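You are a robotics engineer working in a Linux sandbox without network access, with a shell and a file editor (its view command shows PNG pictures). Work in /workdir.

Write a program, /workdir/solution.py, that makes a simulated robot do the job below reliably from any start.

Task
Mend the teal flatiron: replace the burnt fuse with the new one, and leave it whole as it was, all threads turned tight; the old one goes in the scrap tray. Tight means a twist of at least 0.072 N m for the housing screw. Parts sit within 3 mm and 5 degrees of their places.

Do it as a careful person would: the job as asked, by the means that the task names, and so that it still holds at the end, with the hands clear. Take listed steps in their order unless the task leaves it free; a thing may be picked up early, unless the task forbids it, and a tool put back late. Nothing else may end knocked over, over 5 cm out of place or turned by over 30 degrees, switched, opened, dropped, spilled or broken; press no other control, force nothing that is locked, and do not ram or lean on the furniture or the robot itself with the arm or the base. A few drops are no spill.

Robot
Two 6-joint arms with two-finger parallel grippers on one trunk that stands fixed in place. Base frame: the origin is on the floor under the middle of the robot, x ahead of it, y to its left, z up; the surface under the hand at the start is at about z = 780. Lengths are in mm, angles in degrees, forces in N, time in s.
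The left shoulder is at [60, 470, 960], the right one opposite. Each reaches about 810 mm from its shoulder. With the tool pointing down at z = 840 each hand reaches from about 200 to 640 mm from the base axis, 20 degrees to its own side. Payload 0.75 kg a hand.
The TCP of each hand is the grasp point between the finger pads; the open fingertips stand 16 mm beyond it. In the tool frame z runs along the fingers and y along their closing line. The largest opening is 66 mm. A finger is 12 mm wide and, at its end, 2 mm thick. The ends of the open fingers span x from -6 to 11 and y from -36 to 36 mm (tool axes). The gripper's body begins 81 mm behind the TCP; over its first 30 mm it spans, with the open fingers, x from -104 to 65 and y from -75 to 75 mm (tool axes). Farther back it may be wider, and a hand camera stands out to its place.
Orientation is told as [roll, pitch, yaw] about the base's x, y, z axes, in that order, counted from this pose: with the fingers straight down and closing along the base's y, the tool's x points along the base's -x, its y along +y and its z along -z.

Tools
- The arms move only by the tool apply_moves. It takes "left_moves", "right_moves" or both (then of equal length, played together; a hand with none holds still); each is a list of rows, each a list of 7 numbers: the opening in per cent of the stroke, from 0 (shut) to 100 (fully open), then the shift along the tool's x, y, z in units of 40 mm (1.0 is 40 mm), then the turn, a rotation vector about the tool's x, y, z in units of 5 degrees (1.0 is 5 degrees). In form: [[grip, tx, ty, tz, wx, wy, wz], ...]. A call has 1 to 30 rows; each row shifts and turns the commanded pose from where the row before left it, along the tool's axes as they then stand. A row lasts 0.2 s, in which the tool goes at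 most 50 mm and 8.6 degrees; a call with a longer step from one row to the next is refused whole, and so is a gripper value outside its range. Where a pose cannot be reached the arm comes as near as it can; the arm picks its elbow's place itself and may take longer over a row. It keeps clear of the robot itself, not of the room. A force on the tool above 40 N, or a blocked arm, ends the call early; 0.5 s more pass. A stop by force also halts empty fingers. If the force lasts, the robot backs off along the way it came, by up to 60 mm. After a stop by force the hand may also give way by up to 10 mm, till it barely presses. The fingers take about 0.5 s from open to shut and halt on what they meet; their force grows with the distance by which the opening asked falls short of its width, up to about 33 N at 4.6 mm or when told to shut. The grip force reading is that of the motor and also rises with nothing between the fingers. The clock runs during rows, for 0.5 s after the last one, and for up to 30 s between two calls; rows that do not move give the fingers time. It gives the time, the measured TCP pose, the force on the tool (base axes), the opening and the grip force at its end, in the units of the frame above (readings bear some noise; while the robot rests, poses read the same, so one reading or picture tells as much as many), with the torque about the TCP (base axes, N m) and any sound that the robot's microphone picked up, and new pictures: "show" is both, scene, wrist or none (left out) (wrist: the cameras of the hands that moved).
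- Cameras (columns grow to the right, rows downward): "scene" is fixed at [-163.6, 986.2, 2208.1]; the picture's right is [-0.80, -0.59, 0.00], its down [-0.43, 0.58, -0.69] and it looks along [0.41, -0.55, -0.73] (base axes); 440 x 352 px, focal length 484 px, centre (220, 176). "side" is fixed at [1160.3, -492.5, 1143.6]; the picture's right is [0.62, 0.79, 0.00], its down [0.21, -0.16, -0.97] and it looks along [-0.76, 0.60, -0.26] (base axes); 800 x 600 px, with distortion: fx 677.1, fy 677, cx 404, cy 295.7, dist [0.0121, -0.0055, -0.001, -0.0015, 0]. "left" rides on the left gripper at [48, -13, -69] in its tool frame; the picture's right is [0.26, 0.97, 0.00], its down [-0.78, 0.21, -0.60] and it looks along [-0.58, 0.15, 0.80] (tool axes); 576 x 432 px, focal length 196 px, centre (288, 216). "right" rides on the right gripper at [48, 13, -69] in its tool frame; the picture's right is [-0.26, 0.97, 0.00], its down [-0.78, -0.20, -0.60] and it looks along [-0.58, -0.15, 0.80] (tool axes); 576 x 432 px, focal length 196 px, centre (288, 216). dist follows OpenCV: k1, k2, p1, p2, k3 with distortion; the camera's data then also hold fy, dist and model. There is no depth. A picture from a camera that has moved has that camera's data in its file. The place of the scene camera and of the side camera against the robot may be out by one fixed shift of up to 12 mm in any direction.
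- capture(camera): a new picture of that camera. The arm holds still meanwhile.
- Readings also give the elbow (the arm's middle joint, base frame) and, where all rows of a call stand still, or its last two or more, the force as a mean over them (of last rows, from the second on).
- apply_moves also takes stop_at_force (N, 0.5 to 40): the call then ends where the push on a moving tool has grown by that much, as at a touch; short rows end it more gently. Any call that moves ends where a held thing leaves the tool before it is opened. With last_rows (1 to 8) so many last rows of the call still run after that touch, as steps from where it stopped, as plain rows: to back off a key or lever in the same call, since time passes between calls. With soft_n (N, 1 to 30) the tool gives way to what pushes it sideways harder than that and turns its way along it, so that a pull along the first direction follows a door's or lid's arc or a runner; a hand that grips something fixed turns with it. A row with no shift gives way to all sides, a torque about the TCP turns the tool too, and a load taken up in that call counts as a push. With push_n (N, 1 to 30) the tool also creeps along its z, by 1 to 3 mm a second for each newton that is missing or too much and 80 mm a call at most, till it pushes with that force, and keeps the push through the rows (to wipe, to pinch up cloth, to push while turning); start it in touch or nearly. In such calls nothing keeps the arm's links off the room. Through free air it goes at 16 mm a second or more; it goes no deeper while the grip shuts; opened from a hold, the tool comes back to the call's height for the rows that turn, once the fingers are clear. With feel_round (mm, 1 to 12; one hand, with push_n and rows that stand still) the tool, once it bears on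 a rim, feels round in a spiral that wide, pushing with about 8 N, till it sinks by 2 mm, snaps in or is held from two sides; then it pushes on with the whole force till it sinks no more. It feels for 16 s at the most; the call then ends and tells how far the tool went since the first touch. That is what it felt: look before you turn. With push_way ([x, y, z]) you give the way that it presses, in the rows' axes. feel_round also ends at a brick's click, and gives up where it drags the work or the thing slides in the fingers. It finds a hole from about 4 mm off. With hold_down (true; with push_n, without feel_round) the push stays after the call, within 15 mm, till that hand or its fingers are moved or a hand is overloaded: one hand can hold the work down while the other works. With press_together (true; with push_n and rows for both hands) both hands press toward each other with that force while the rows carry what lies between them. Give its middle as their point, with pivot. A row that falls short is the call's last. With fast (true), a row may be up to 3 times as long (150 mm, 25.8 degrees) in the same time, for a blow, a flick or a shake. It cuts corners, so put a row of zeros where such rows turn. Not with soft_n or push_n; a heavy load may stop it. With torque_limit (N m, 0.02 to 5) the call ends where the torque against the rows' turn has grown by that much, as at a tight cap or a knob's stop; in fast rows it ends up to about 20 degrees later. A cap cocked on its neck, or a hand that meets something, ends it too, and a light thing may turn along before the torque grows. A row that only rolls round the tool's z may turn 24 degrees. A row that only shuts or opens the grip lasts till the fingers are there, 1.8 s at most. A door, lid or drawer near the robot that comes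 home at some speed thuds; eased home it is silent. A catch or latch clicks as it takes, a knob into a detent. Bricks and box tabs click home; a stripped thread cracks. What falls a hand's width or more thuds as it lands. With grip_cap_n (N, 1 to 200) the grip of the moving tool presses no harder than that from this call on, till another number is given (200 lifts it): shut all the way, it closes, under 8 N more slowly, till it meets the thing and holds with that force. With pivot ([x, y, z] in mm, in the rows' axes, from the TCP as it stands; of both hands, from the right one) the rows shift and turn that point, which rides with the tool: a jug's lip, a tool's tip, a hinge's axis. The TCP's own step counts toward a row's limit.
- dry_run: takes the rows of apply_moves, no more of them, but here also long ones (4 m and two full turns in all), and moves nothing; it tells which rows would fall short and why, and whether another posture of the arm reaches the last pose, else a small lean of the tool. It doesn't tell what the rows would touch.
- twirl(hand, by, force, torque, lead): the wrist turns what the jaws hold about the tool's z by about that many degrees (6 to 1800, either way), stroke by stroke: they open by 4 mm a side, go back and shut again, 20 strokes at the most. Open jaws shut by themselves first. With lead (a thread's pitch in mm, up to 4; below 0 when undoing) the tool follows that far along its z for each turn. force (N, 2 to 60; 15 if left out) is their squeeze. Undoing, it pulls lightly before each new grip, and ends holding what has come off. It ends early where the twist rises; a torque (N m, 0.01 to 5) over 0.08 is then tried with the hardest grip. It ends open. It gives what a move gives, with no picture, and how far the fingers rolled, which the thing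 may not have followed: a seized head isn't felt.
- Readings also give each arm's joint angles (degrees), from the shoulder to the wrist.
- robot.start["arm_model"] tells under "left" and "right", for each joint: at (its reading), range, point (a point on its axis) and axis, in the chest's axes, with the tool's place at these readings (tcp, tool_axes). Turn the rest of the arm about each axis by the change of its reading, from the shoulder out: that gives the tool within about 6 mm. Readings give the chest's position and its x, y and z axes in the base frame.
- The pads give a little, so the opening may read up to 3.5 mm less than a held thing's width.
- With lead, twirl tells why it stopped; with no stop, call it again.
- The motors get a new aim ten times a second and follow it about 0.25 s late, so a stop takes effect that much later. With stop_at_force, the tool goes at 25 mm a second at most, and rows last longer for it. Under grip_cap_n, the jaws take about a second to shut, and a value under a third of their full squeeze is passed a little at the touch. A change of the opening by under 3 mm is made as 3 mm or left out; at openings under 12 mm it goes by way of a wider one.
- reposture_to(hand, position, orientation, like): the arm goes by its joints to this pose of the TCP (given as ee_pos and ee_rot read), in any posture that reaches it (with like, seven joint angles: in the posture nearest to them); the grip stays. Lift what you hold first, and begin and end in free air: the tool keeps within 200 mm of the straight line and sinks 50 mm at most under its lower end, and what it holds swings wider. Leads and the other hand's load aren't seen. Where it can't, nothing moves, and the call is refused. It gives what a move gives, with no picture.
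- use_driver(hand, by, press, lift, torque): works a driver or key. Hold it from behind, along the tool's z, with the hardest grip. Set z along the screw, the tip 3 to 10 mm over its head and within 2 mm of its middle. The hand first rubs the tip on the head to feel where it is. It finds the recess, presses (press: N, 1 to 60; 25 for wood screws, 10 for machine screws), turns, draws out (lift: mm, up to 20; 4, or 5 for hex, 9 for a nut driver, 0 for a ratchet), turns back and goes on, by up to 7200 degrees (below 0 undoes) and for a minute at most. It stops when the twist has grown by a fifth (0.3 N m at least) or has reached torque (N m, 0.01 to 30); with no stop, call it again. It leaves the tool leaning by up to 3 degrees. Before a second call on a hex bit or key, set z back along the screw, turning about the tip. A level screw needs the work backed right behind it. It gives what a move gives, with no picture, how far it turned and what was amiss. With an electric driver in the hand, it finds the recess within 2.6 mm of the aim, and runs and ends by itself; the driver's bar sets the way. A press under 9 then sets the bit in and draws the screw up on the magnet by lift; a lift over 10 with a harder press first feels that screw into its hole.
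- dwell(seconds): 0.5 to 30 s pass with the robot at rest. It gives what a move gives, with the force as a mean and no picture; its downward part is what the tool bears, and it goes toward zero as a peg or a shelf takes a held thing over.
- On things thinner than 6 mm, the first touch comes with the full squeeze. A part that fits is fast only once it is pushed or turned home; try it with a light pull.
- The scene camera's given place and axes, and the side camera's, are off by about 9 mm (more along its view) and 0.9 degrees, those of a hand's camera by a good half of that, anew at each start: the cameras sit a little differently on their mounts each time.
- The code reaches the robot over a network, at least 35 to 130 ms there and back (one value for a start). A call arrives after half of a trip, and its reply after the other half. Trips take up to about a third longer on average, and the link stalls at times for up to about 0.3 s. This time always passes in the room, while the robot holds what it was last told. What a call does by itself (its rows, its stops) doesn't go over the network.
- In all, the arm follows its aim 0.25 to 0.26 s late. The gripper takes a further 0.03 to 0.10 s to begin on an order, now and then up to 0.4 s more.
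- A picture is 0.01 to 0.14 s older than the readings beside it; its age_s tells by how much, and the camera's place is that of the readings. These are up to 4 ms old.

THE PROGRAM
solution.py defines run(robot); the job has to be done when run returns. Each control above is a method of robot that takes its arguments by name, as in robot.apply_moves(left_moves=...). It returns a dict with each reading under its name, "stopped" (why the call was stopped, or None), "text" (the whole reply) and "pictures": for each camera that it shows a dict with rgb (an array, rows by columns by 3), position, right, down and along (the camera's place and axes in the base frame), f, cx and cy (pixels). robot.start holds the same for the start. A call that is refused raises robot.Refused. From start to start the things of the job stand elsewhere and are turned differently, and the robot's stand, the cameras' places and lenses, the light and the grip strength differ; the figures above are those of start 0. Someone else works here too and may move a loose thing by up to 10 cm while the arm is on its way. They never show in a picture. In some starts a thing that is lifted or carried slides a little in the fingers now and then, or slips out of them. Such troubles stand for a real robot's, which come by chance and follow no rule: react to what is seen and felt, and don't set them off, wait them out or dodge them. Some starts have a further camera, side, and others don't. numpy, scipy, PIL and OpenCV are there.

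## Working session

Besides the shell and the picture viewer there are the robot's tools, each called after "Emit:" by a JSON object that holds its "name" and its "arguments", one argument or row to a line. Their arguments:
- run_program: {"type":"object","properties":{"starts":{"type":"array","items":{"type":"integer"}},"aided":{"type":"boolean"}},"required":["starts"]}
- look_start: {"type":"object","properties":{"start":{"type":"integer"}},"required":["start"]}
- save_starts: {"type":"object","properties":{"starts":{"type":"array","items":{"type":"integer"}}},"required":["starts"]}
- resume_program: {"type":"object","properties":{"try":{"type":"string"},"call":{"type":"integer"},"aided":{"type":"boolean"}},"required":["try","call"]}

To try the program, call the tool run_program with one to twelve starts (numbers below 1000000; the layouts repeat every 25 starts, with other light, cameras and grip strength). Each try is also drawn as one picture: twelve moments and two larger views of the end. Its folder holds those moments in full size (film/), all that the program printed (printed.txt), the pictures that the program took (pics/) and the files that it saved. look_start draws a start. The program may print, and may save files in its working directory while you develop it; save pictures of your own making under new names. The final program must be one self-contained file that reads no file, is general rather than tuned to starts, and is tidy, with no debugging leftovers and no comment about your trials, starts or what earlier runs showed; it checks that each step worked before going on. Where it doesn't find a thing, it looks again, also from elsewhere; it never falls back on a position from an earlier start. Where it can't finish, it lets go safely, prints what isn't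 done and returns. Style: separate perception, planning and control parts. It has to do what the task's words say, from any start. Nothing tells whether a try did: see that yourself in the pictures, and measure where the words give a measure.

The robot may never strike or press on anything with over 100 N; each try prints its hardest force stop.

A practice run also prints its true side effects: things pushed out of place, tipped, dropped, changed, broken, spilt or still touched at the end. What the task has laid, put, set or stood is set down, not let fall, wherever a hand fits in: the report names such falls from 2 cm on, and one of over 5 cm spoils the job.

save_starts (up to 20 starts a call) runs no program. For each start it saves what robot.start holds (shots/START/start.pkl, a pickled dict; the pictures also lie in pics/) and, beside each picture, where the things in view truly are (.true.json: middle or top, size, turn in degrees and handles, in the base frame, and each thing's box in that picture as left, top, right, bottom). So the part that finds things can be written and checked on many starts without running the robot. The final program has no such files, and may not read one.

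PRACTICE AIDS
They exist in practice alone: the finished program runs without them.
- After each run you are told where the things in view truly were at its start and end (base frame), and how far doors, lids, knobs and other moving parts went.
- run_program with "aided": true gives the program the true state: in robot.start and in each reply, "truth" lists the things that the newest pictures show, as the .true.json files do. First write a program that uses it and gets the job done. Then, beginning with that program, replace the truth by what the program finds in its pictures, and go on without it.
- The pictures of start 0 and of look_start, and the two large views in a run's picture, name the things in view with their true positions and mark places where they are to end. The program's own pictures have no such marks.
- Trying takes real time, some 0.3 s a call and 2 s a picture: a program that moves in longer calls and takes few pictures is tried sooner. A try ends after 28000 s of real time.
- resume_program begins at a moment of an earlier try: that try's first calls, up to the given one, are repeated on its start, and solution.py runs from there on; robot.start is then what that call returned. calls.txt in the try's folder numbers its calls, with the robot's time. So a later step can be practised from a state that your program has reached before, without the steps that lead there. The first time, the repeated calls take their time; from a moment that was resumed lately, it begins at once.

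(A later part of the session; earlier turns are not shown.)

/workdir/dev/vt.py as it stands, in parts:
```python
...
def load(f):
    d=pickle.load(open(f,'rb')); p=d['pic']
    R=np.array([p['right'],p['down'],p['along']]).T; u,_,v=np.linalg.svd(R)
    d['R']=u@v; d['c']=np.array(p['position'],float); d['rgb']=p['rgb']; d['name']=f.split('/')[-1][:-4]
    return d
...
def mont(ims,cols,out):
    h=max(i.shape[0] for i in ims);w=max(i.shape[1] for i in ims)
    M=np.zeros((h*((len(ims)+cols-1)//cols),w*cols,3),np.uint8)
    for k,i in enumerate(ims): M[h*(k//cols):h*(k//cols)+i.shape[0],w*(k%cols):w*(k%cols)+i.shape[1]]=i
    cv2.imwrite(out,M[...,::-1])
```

```bash
cd /workdir; cat dev/x2.py; cat dev/lib.py dev/cal5.py dev/mk.sh dev/lg.sh dev/mont.py dev/vt.py dev/rect.py; cat dev/e39.py
```

```text
import pickle, builtins
np.set_printoptions(precision=1,suppress=True,linewidth=200)
_logf=open('log.txt','w')
def log(*a): builtins.print(*a,file=_logf,flush=True)
MOVES=[]
_play=Arm.play
def _logged(self,commands,rest=1,**o):
    q0,c0=self.q.copy(),self.command.copy(); r=_play(self,commands,rest,**o)
    MOVES.append((self.side,q0,c0,[c.copy() for c in commands],self.q.copy(),self.command.copy(),self.force.copy(),r)); pickle.dump(MOVES,open('moves.pkl','wb'))
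    return r
Arm.play=_logged
def P(p,rpy=(0,0,0)): return pose_of_reading(p,rpy)
def rep(A,tag,T=None):
    o=A.reply
    log(tag,'t',o['time_s'],A.pose[:3,3],'' if T is None else offset(T,A.pose),'F',A.force,'T',o[A.side+'_ft_torque'],'gap',A.gap,o[A.side+'_finger_force'],(o['stopped'] or '')[:70],[l for l in o['text'].split('\n') if not l.startswith(('left','right','chest','time_s','stopped'))] or '')
def go(A,T,tag='go',settle=False,**k):
    assert A.calibration.stretch(T)<604.5,(tag,A.calibration.stretch(T))
    A.line(T,**k); rep(A,tag,T)
    if settle: n=len(MOVES); A.settle(T); rep(A,tag+' settled %d'%(len(MOVES)-n),T)
def shot(A,name,cam=None):
    cam=cam or A.side
    o=A.robot.capture(camera=cam)
    d={'pic':o['pictures'][cam],'truth':o.get('truth'),'reading':{k:v for k,v in A.reply.items() if k!='pictures'},'q':A.q.copy(),'side':cam,'cam':A.calibration.camera(A.q),'tool':A.pose,'gap':A.gap}
    pickle.dump(d,open(name+'.pkl','wb')); cv2.imwrite(name+'.png',d['pic']['rgb'][...,::-1])
    return o.get('truth')
def tr(truth,*names):
    for t in truth or []:
        if any(n in t['name'] for n in names): log('   truth',t['name'],t.get('centre'),t['size'],t['yaw'],t.get('tilt'),t.get('foot_top_z'))
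def arms(robot):
    if 'arm_model' not in robot.start: robot.start['arm_model']=MODEL
    st=robot.start; out=[]
    for s in('left','right'):
        if s not in st.get('pictures',{}): st.setdefault('pictures',{})[s]=robot.capture(camera=s)['pictures'][s]
        A=Arm(robot,s); A.calibration.mount=np.array(CAL[s][0]); A.calibration.values=np.array(CAL[s][1]); out.append(A)
    return out
def down(A,T,tag='down',f=7,step=3):
    r=A.line(T,step=step,stop_at_force=f); rep(A,tag,T)
def TP(tip,yaw=0,tilt=0,toward=0,reach=16):
    """tool pose with the fingertip at tip, top leaning toward azimuth"""
    a=np.radians(toward); Rm=turn(np.array([-np.sin(a),np.cos(a),0])*tilt)@turn([0,0,yaw])@TOOL_DOWN
    return frame(np.array(tip,float)-Rm[:,2]*reach,Rm)
def roll(T,a): return T@frame((0,0,0),turn([0,0,a]))
def tw(A,**k):
    o=A.robot.twirl(hand=A.side,**k); A.take(o); rep(A,'twirl %s'%k)
def rows(A,r,**k):
    A.take(A.robot.apply_moves(**{A.side+'_moves':r},**k)); return A.reply
def scr(A,y):
    t=A.robot.capture(camera=A.side).get('truth') or []
    return [(x['centre'],x['yaw'],x['tilt'],x['foot_top_z']) for x in t if x['name']=='housing screw' and abs(x['centre'][1]-y)<30]
def look_pose(A,target,az,el,dist,spin=0,above=22):
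    """tool pose whose camera sees target `above` degrees over the picture's middle, from azimuth/elevation"""
    a,e=np.radians([az,el]); d=np.array([np.cos(a)*np.cos(e),np.sin(a)*np.cos(e),np.sin(e)])
    z=-d; x=unit(np.cross(z,UP)) if el<89.9 else np.array([-np.sin(a),np.cos(a),0]); y=np.cross(z,x)
    C=frame(np.array(target)+d*dist,np.c_[x,y,z]@turn([0,0,spin])@turn([-above,0,0]))
    return C@inverse(A.calibration.camera_in_tool())
def views(A,target,name,specs,floor=880):
    n=0
    for sp in specs:
        T=look_pose(A,target,*sp); q=A.calibration.joints(T)
        low=min(apply(T,[[0,-36,16],[0,36,16],[-104,-30,-60],[-104,30,-60],[20,75,-58],[20,-75,-58],[55,0,-60]])[:,2])
        if A.calibration.stretch(T)>595 or low<floor or abs(q[3])>100 or abs(q[5])>170 or q[4]>120 or q[4]<12: log('skip',sp); continue
        pose=A.chain.forward(q); ang=Rotation.from_matrix(pose[:3,:3]@TOOL_DOWN).as_euler('xyz',degrees=True)
        N=int(np.abs(q-A.command).max()/7)+2; c0=A.command.copy(); path=[]
        for i in range(N):
            s=(i+1)/N; path.append(A.chain.solve(raised(A.chain.forward(c0+(q-c0)*s),0*np.sin(np.pi*s))))
        A.play(path); shot(A,'%s%02d'%(name,n)); n+=1
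def creep(A,T,step=1.5,limit=6,tag='creep',n=40):
    """closed-loop descent to T"""
    for k in range(n):
        z=A.pose[2,3]
        if z<T[2,3]+.5 or A.force[2]>limit: break
        G=T.copy(); G[2,3]=max(z-step,T[2,3]); A.nudge(G,gain=.8); rep(A,'  '+tag,T)
def push(A,limit,step=1.5,n=12):
    for k in range(n):
        if A.force[2]>limit: break
        A.shift([0,0,-step]); rep(A,'  push')
def held(A,name,tag='h'):
    t=[x for x in shot(A,tag) if name in x['name']][0]; log('   held',t['centre'],t['yaw'],t['tilt'],t['foot_top_z'],np.array(t['centre'])-A.pose[:3,3]); return np.array(t['centre'])-A.pose[:3,3]
def where(A,name):
    t=[x for x in shot(A,'h') if name in x['name']][0]; log('   at',t['name'],t['centre'],t['yaw'],t['tilt'],t['foot_top_z']); return np.array(t['centre']),t['yaw']
def press(A,n,T=None):
    o=rows(A,[[A.opening/.66,0,0,0,0,0,0]]*8,push_n=n); rep(A,'push_n %d'%n); A.command=A.q.copy()
def strokes(A,n,half=22.5,sign=1,op=21,**k):
    Z=[0,0,0,0,0]; a=sign*half/5
    st=[[0,0]+Z]+[[0]+Z+[a]]*2+[[0,0]+Z]+[[op,0]+Z]+[[op]+Z+[-a]]*2+[[op,0]+Z]
    return rows(A,st*n,**k)
def heard(o): return [l for l in o['text'].split('\n') if 'heard' in l or l.startswith('stopped')]
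def strokes2(A,n,half=22.5,sign=1,op=21,**k):
    Z=[0,0,0,0,0]; a=sign*half/5
    st=[[op,0]+Z]+[[op]+Z+[-a]]*2+[[op,0]+Z]+[[0,0]+Z]+[[0]+Z+[a]]*2+[[0,0]+Z]
    return rows(A,st*n,**k)
def tz(A): return round(float(np.array(A.reply[A.side+'_ft_torque'])@A.read_pose[:3,2]),3)
def series(L,S,tests,z=856.2):
    G=lambda z:TP(np.array(S)+[0,-2.5,z],-90,10,90)
    for cap,a in tests:
        L.resync(); go(L,roll(G(z+1.5),-a)); L.settle(roll(G(z),-a),(.5,.5,.7),tries=4)
        L.grip(0,grip_cap_n=cap,rest=4); f=L.reply['left_finger_force']; q0=L.q[5]
        o=rows(L,[[0,0,0,0,0,0,a/5]]*2); t=shot(L,'h')
        s=[x for x in t if x['name']=='housing screw' and abs(x['centre'][1]-S[1])<30][0]; h=[x for x in t if 'teal' in x['name']][0]
        log('##',cap,f,a,L.pose[:3,3],L.force,tz(L),'roll',(L.q[5]-q0).round(2),L.gap,s['centre'],s['yaw'],h['yaw'],heard(o))
        L.command=L.q.copy(); L.grip(14); S=[(S[0]+s['centre'][0])/2,(S[1]+s['centre'][1])/2,0]
import sys,pickle,glob,json,os
exec(open('/workdir/src/a_geometry.py').read()); exec(open('/workdir/src/b_calib.py').read())
np.set_printoptions(precision=2,suppress=True,linewidth=180)

CAL={'left': ([[0.25526019748959305, -0.7750667311076416, -0.5780257727019523, 48.2889196206348], [0.9668723486859092, 0.20443384074252877, 0.1528550493305736, -12.511940345443776], [-0.00030483465631685175, -0.5978949465327279, 0.8015744132558492, -69.95363886649466], [0.0, 0.0, 0.0, 1.0]], [0.01089772875297561, 0.257905168253001, 0.31672968259134016, -0.019152211820771585, 0.23450552839669767, -0.3764857455475817, 0.08485863943880201, -0.08635192602168974, -0.17045622540805, -0.0341971955313538, 4.764680536724378, -0.5132611740571528, 4.071327738813361, 0.029920983885837873, 0.36123647961265803, 1.1434077037745574, 3.2807760839903097, 4.172311718488005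, -0.4406610107529225, -0.002122858899972706, -0.009619619853044001]), 'right': ([[-0.2563815408486183, -0.7748398829191966, -0.5778335931302837, 47.7780970274103], [0.9665748227753507, -0.20631057042901432, -0.15221386436870493, 12.5623695211968], [-0.0012718053656299731, -0.597544227958919, 0.8018349444518439, -68.8210020012225], [0.0, 0.0, 0.0, 1.0]], [1.1608616257577267, -0.03816403621789059, -0.4346742328153397, -3.3130178319875783, -2.1445971606738348, -2.083712949193652, 0.10618022531197324, -0.12555824513596314, -0.05972897700376397, 0.004420229352611372, -5.988726818075465, 0.11246793900385828, 0.9211809084999604, 0.10310564536841374, 0.9522921946763169, 2.4639418423795685, 1.212985941188922, -1.714679567703269, 0.5813891160819524, 0.3704354311366252, -0.053343074277291784])}
MODEL={'left': {'at': [49.41, 1.4, 0.0, 82.69, 0.04, 96.49, 49.34], 'range': [[-175.0, 175.0], [-104.0, 70.0], [0.0, 0.0], [2.0, 178.0], [-175.0, 175.0], [-105.0, 126.0], [-175.0, 175.0]], 'point': [[60.0, 470.0, -48.1], [60.0, 470.0, 0.0], [60.0, 470.0, 0.0], [103.5, 419.2, 298.5], [232.9, 268.1, 319.0], [297.7, 192.6, 329.3], [296.9, 193.4, 224.6]], 'axis': [[0.0, 0.0, -1.0], [0.7594, 0.6506, 0.0], [0.0, 0.0, 0.0], [0.7594, 0.6506, 0.0], [-0.6472, 0.7554, -0.1029], [0.7595, 0.6506, -0.0007], [0.0071, -0.0073, 0.9999]], 'slides': [False, False, False, False, False, False, False], 'tcp': [296.3, 194.1, 129.6], 'tool_axes': [[-1.0, 0.0005, 0.0064], [0.0005, 1.0, 0.0073], [-0.0064, 0.0073, -1.0]]}, 'right': {'at': [52.42, 19.53, 0.0, 65.57, 0.05, 95.65, 52.27], 'range': [[-175.0, 175.0], [-104.0, 70.0], [0.0, 0.0], [2.0, 178.0], [-175.0, 175.0], [-105.0, 126.0], [-175.0, 175.0]], 'point': [[60.0, -470.0, -48.1], [60.0, -470.0, 0.0], [60.0, -470.0, 0.0], [155.4, -346.0, 262.8], [276.9, -188.1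, 279.9], [337.7, -109.2, 288.5], [336.8, -110.2, 183.7]], 'axis': [[0.0, 0.0, 1.0], [-0.7925, 0.6099, 0.0], [0.0, 0.0, 0.0], [-0.7925, 0.6099, 0.0], [0.6077, 0.7896, 0.0854], [-0.7925, 0.6099, 0.0008], [-0.0086, -0.0099, -0.9999]], 'slides': [False, False, False, False, False, False, False], 'tcp': [336.1, -111.2, 88.7], 'tool_axes': [[-1.0, -0.0018, 0.0079], [-0.0018, 1.0, -0.0099], [-0.0078, -0.0099, -0.9999]]}}
#!/bin/bash
cd /workdir; cat src/a_geometry.py src/b_calib.py src/d_control.py dev/x2.py dev/cal5.py $1 > solution.py; python3 -m py_compile solution.py
#!/bin/bash
# compact log of a run
sed -e 's/T \[[^]]*\]//' -e 's/\[[0-9.]*, [0-9.]*, [0-9.]*\] \(-\?[0-9.]* [0-9]* \[\)/\1/' -e 's/  */ /g' /workdir/runs/$1*/log.txt | cut -c1-${2:-170}; tail -1 /workdir/runs/$1*/calls.txt
#!/usr/bin/env python3
"""mont.py out scale cols [rot] [crop=l,t,r,b] files..."""
import sys
from PIL import Image, ImageDraw
out,scale,cols=sys.argv[1],float(sys.argv[2]),int(sys.argv[3]); a=sys.argv[4:]
rot=False;crop=None;gam=1
while a[0]=='rot' or a[0].startswith('crop=') or a[0].startswith('gam='):
    if a[0]=='rot': rot=True
    elif a[0].startswith('gam='): gam=float(a[0][4:])
    else: crop=tuple(map(int,a[0][5:].split(',')))
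    a=a[1:]
ims=[]
for f in a:
    im=Image.open(f).convert('RGB')
    if crop: im=im.crop(crop)
    if rot: im=im.rotate(180)
    if gam!=1: im=im.point(lambda v:255*(v/255)**gam)
    im=im.resize((int(im.width*scale),int(im.height*scale)),Image.LANCZOS)
    ImageDraw.Draw(im).text((3,3),'/'.join(f.split('/')[-2:])[:-4],fill=(255,255,0))
    ims.append(im)
w=max(i.width for i in ims);h=max(i.height for i in ims)
M=Image.new('RGB',(w*cols,h*((len(ims)+cols-1)//cols)))
for k,i in enumerate(ims): M.paste(i,(w*(k%cols),h*(k//cols)))
M.save(out)
import numpy as np, pickle, cv2, glob, sys
sys.path.insert(0,'/workdir/dev')
from xlib import R_rpy, rpy_R
from scipy.spatial.transform import Rotation as Rot
def load(f):
    d=pickle.load(open(f,'rb')); p=d['pic']
    R=np.array([p['right'],p['down'],p['along']]).T; u,_,v=np.linalg.svd(R)
    d['R']=u@v; d['c']=np.array(p['position'],float); d['rgb']=p['rgb']; d['name']=f.split('/')[-1][:-4]
    return d
def proj(X,R,c,f=196.):
    Y=(np.asarray(X,float)-c)@R
    return Y[...,:2]/Y[...,2:]*f+[288,216],Y[...,2]
def draw(im,X,R,c,col=(255,0,255),s=1,r=1):
    u,z=proj(X,R,c)
    for a,b in zip(u,z):
        if b>5 and abs(a).max()<5000: cv2.circle(im,(int(round(a[0]*s*8)),int(round(a[1]*s*8))),int(r*8),col,-1,cv2.LINE_AA,3)
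def seg(a,b,n=60): return np.linspace(a,b,n)
def circ(c,r,n=24):
    t=np.linspace(0,2*np.pi,n,endpoint=False); return np.array(c)+r*np.c_[np.cos(t),np.sin(t),0*t]
def mont(ims,cols,out):
    h=max(i.shape[0] for i in ims);w=max(i.shape[1] for i in ims)
    M=np.zeros((h*((len(ims)+cols-1)//cols),w*cols,3),np.uint8)
    for k,i in enumerate(ims): M[h*(k//cols):h*(k//cols)+i.shape[0],w*(k%cols):w*(k%cols)+i.shape[1]]=i
    cv2.imwrite(out,M[...,::-1])
"""rectify solved views onto a plane, with a grid"""
import sys; sys.path.insert(0,'/workdir/dev')
from vt import *
def rect(d,origin,a,b,ra,rb,s=4,grid=10,gam=.8,f=196.,c0=(288,216)):
    A,B=np.meshgrid(np.arange(ra[0],ra[1],1/s)+.5/s,np.arange(rb[1],rb[0],-1/s)-.5/s)
    X=np.array(origin)+A[...,None]*np.array(a)+B[...,None]*np.array(b)
    Y=(X-d['c'])@d['R']; u=Y[...,:2]/np.maximum(Y[...,2:],1e-3)*f+c0
    im=cv2.remap(d['rgb'],(u[...,0]-.5).astype(np.float32),(u[...,1]-.5).astype(np.float32),cv2.INTER_CUBIC)
    im=(255*(im/255.)**gam).astype(np.uint8); ov=im.copy()
    if grid:
        for x in np.arange(np.ceil(ra[0]/grid)*grid,ra[1],grid):
            p=int((x-ra[0])*s); cv2.line(ov,(p,0),(p,im.shape[0]),(255,255,0) if x%(5*grid)==0 else (255,255,255),1)
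        for y in np.arange(np.ceil(rb[0]/grid)*grid,rb[1],grid):
            p=int((rb[1]-y)*s); cv2.line(ov,(0,p),(im.shape[1],p),(255,255,0) if y%(5*grid)==0 else (255,255,255),1)
        im=cv2.addWeighted(im,.7,ov,.3,0)
        st=grid if grid*s>=36 else 2*grid
        for x in np.arange(np.ceil(ra[0]/st)*st,ra[1],st): cv2.putText(im,'%d'%x,(int((x-ra[0])*s)-8,im.shape[0]-4),0,.35,(255,0,255),1,cv2.LINE_AA)
        for y in np.arange(np.ceil(rb[0]/st)*st,rb[1],st): cv2.putText(im,'%d'%y,(1,int((rb[1]-y)*s)+4),0,.35,(255,0,255),1,cv2.LINE_AA)
    cv2.putText(im,d['name'],(30,12),0,.45,(255,255,0),1,cv2.LINE_AA)
    return im
def loadc(f):
    d=load(f); d['R']=d['cam'][:3,:3]; d['c']=d['cam'][:3,3]; return d
def power(L,S,lean,toward,x,p,a,lim=None,pic=None):
    base=TP([0,0,0],toward+180,lean,toward); low=apply(base,[[7.6,0,16.6],[-2.3,0,16.6]])[:,2].min(); hx=apply(base,[x,0,16.6])
    base=shifted(base,[-hx[0],-hx[1],853.9-low])
    G=lambda b:shifted(roll(base,b),S)
    L.resync(); go(L,raised(G(-a),3)); L.settle(raised(G(-a),.8),(.4,.4,.7),tries=5); e=offset(G(-a),L.pose)[:3]
    for k in range(4):
        if L.force[2]>p: break
        L.shift([0,0,-1.5],rest=0)
    if pic: shot(L,pic+'o')
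    L.grip(0,grip_cap_n=200,rest=2); p0=L.pose[:3,3]; f0=L.force.copy(); qs=L.q.copy(); g0=L.gap
    o=rows(L,[[0,0,0,0,0,0,a/10]]*4,**({'torque_limit':lim} if lim else {})); t=shot(L,pic or 'h')
    s=[x for x in t if x['name']=='housing screw' and abs(x['centre'][1]-S[1])<30][0]; h=[x for x in t if 'teal' in x['name']][0]
    log('##',lean,x,p,a,lim,'e',e,'F',f0,L.force,'z',p0[2].round(1),L.pose[2,3].round(1),tz(L),'roll',(L.q[5]-qs[5]).round(1),g0,L.gap,s['centre'][:2],'yaw',s['yaw']-h['yaw'],[h[:40] for h in heard(o)])
    L.command=L.command+[0,0,0,0,0,L.q[5]-qs[5]]; L.grip(14); return np.array([(S[0]+s['centre'][0])/2,(S[1]+s['centre'][1])/2,0])
def run(robot):
    L,R=arms(robot); L.resync(); R.resync(); go(L,raised(L.pose,150)); go(L,shifted(L.pose,[0,100,0])); R.opening=14
    S=np.array([356,32,0.])
    go(R,TP(S+[-30,-30,950],48,21,-132)); go(R,TP(S+[-4,-4,868],48,21,-132),step=10); shot(R,'a0')
    for k in range(5): S=power(R,S,21,-132,5,3,12,pic='b' if k==0 else None)
    go(R,raised(R.pose,10))
    for k in range(5): S=power(R,S,12,-90,4,3,12,pic='c' if k==0 else None)
    go(R,raised(R.pose,10))
    for k in range(4): S=power(R,S,21,-132,5,3,-12)
```

View /workdir/start0/pics/000_scene.png

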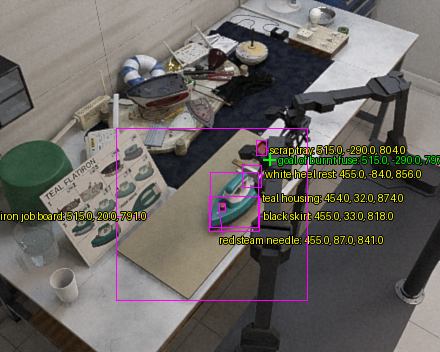

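```bash
cd /workdir; python3 - <<'E'
import sys; sys.path.insert(0,'dev')
from vt import *
V,X=pickle.load(open('data/s5_whole.pkl','rb'))
print([v['name'] for v in V])
mont([cv2.resize(V[i]['rgb'],None,fx=.75,fy=.75,interpolation=cv2.INTER_AREA) for i in (0,3,7,11,15,19,23,27,31,35,39,43)],4,'v/m.png')
print(V[0].keys(), V[0]['reading'].keys())
E
python3 - <<'E'
import pickle,json
d=pickle.load(open('/workdir/shots/5/start.pkl','rb'))
print(d.keys())
for k,p in d['pictures'].items(): print(k,{a:(b if a!='rgb' else b.shape) for a,b in p.items()})
import glob
print(glob.glob('/workdir/shots/5/pics/*'))
t=json.load(open(glob.glob('/workdir/shots/5/pics/*scene.true.json')[0]))
for x in (t if isinstance(t,list) else t['things']): print(x)
E
```

```text
['v00', 'v01', 'v02', 'v03', 'v04', 'v05', 'v06', 'v07', 'v08', 'v09', 'v10', 'v11', 'v12', 'v13', 'v14', 'v15', 'v16', 'v17', 'v18', 'v19', 'v20', 'v21', 'v22', 'v23', 'v24', 'v25', 'v26', 'v27', 'v28', 'v29', 'v30', 'v31', 'v32', 'v33', 'v34', 'v35', 'v36', 'v37', 'v38', 'v39', 'v40', 'v41', 'v42', 'v43', 'v44', 'v45']
dict_keys(['stopped', 'text', 'taken', 'pic', 'reading', 'R', 'c', 'rgb', 'name', 'R0', 'c0', 'mask', 'u', 'nf', 'ne']) dict_keys(['stopped', 'text', 'time_s', 'left_ee_pos', 'left_ee_rot', 'left_force', 'left_mean force', 'left_ft_torque', 'left_finger_gap', 'left_finger_force', 'left_joint angles', 'left_elbow', 'right_ee_pos', 'right_ee_rot', 'right_force', 'right_mean force', 'right_ft_torque', 'right_finger_gap', 'right_finger_force', 'right_joint angles', 'right_elbow', "left joints allow a turn about the tool's z of", 'chest position', 'chest axes'])
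dict_keys(['stopped', 'text', 'time_s', 'left_ee_pos', 'left_ee_rot', 'left_force', 'left_ft_torque', 'left_finger_gap', 'left_finger_force', 'left_joint angles', 'left_elbow', 'right_ee_pos', 'right_ee_rot', 'right_force', 'right_ft_torque', 'right_finger_gap', 'right_finger_force', 'right_joint angles', 'right_elbow', 'chest position', 'chest axes', 'pictures', 'arm_model'])
scene {'position': array([-271. , -820.7, 2169.6]), 'right': array([ 0.828 , -0.5607,  0.    ]), 'down': array([-0.406 , -0.5996, -0.6897]), 'along': array([ 0.3867,  0.5711, -0.7241]), 'f': 483.6, 'cx': 220.0, 'cy': 176.0, 'age_s': 0.13, 'rgb': (352, 440, 3)}
right {'position': array([ 288.8,  -98. , 1117.8]), 'right': array([ 0.2546,  0.967 , -0.0111]), 'down': array([ 0.7804, -0.1987,  0.5929]), 'along': array([ 0.5711, -0.1596, -0.8052]), 'f': 196.0, 'cx': 288.0, 'cy': 216.0, 'age_s': 0.112, 'rgb': (432, 576, 3)}
left {'position': array([ 248.6,  180.9, 1159.8]), 'right': array([-0.2552,  0.9669,  0.0089]), 'down': array([0.7792, 0.2003, 0.5939]), 'along': array([ 0.5724,  0.1584, -0.8045]), 'f': 196.0, 'cx': 288.0, 'cy': 216.0, 'age_s': 0.133, 'rgb': (432, 576, 3)}
side {'position': array([1024.9, -366. , 1300.1]), 'right': array([0.6171, 0.7869, 0.    ]), 'down': array([ 0.3547, -0.2782, -0.8926]), 'along': array([-0.7024,  0.5508, -0.4508]), 'f': 667.8, 'cx': 404.0, 'cy': 295.7, 'fy': 667.7, 'dist': array([ 0.0121, -0.0055, -0.001 , -0.0015,  0.    ]), 'model': 'radial', 'age_s': 0.114, 'rgb': (600, 800, 3)}
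['/workdir/shots/5/pics/000_scene.png', '/workdir/shots/5/pics/000_left.json', '/workdir/shots/5/pics/000_left.png', '/workdir/shots/5/pics/000_side.true.json', '/workdir/shots/5/pics/000_scene.json', '/workdir/shots/5/pics/000_scene.true.json', '/workdir/shots/5/pics/000_right.true.json', '/workdir/shots/5/pics/000_right.png', '/workdir/shots/5/pics/000_left.true.json', '/workdir/shots/5/pics/000_side.json', '/workdir/shots/5/pics/000_right.json', '/workdir/shots/5/pics/000_side.png']
{'name': 'black skirt', 'centre': [355.0, 133.0, 818.0], 'size': [249.0, 122.0, 35.0], 'yaw': 90.0, 'tilt': 0, 'foot_top_z': [800.0, 836.0], 'box': [202, 194, 231, 237]}
{'name': 'teal housing', 'centre': [354.0, 132.0, 874.0], 'size': [247.0, 119.0, 105.0], 'yaw': 90.0, 'tilt': 0, 'foot_top_z': [821.0, 927.0], 'box': [202, 178, 249, 233]}
{'name': 'new fuse', 'centre': [461.0, -13.0, 800.0], 'size': [12.0, 36.0, 13.0], 'yaw': -53.0, 'tilt': 0, 'foot_top_z': [794.0, 807.0]}
{'name': 'housing screw', 'centre': [355.0, 214.0, 850.0], 'size': [9.0, 9.0, 15.0], 'yaw': 90.0, 'tilt': 0, 'foot_top_z': [843.0, 858.0]}
{'name': 'red steam needle', 'centre': [355.0, 187.0, 841.0], 'size': [22.0, 22.0, 66.0], 'yaw': 90.0, 'tilt': 0, 'foot_top_z': [808.0, 875.0], 'box': [210, 183, 216, 191]}
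{'name': 'white heel rest', 'centre': [355.0, 16.0, 856.0], 'size': [47.0, 90.0, 85.0], 'yaw': 90.0, 'tilt': 0, 'foot_top_z': [813.0, 898.0], 'box': [229, 210, 254, 236]}
{'name': 'scrap', 'top': [415.0, -190.0, 797.0], 'size': [94.0, 74.0], 'yaw': -90.0}
{'name': 'cross screwdriver', 'centre': [300.0, -150.0, 808.0], 'size': [204.0, 34.0, 31.0], 'yaw': -90.0, 'tilt': 1, 'foot_top_z': [792.0, 823.0], 'handles': [[300.0, -93.0, 807.0]], 'box': [235, 244, 275, 293]}
{'name': 'scrap tray', 'centre': [415.0, -190.0, 804.0], 'size': [100.0, 80.0, 22.0], 'yaw': -90.0, 'tilt': 0, 'foot_top_z': [793.0, 816.0], 'box': [286, 244, 309, 278]}
{'name': 'grey soleplate', 'centre': [355.0, 118.0, 822.0], 'size': [253.0, 106.0, 58.0], 'yaw': 90.0, 'tilt': 0, 'foot_top_z': [792.0, 851.0], 'box': [235, 227, 251, 237]}
{'name': 'iron job board', 'centre': [415.0, 120.0, 791.0], 'size': [780.0, 320.0, 20.0], 'yaw': -90.0, 'tilt': 0, 'foot_top_z': [780.0, 803.0], 'box': [149, 131, 342, 303]}
```

View /workdir/v/m.png

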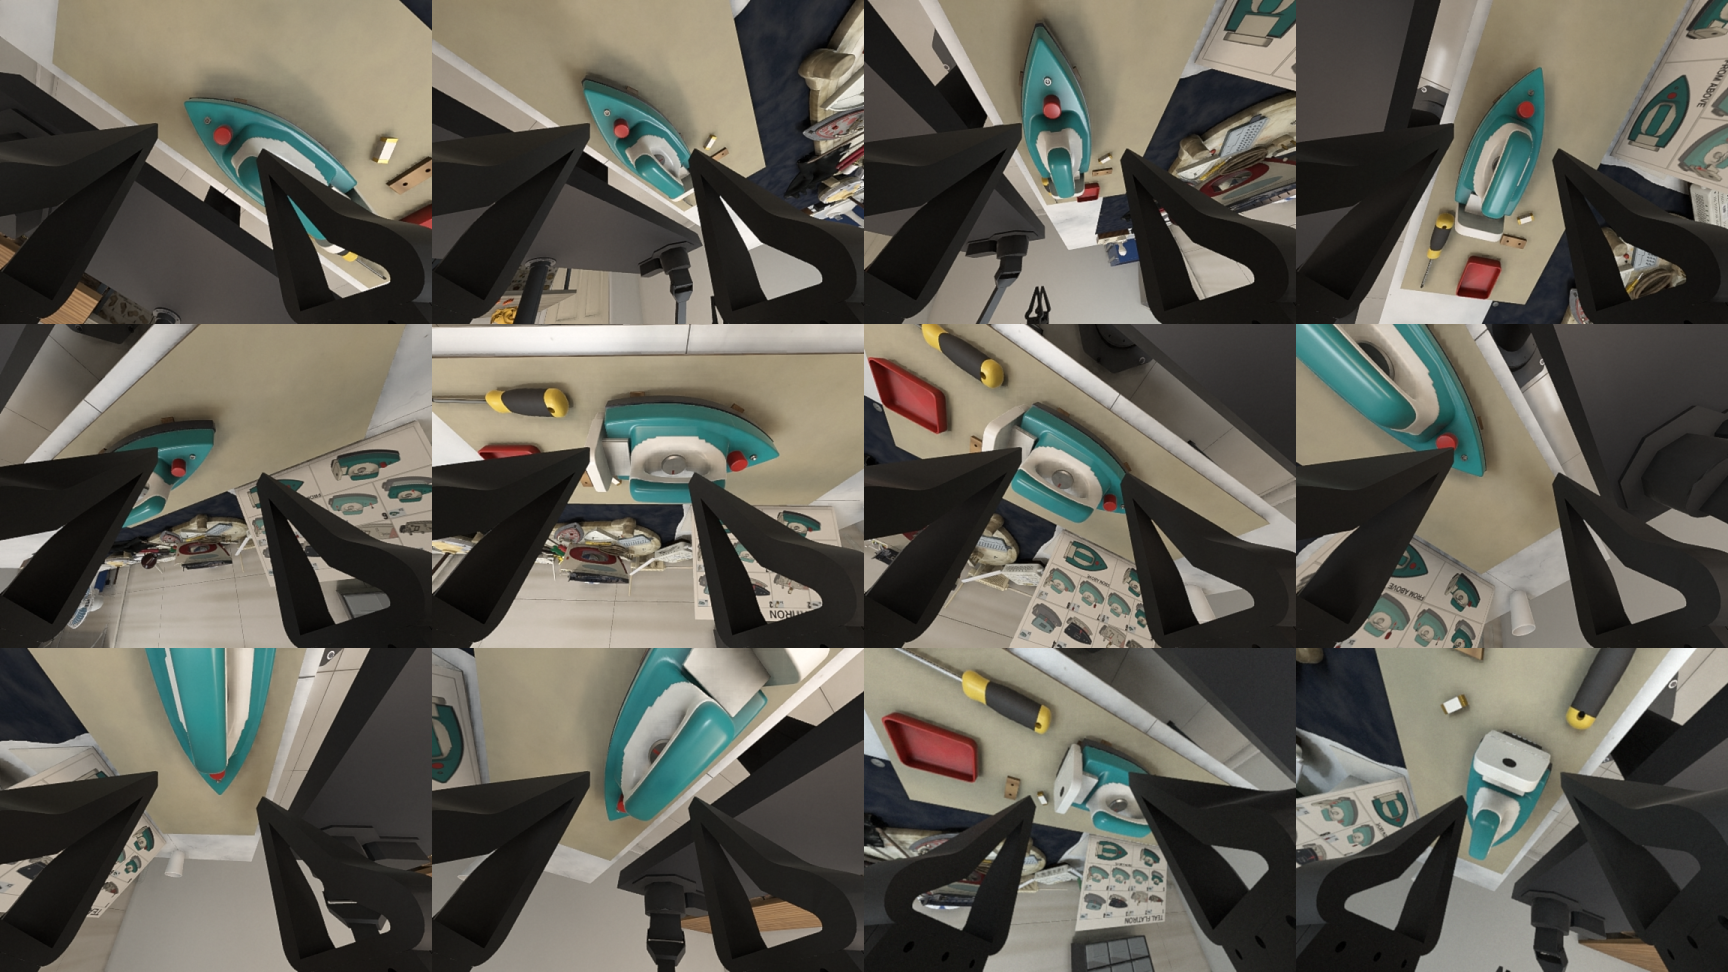

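```bash
cd /workdir; python3 dev/mont.py v/m2.png 0.7 4 runs/024_start5/t0{0,3,6}.png runs/026_start5/k0{0,4}.png runs/026_start5/s0{0,3,6}.png runs/027_start5/{f00,c2}.png runs/033_start5/{k0,t1,h0}.png runs/010_start5/h2.png runs/044_start5/d0.png runs/051_start5/bo.png
```

```text
(no output)
```

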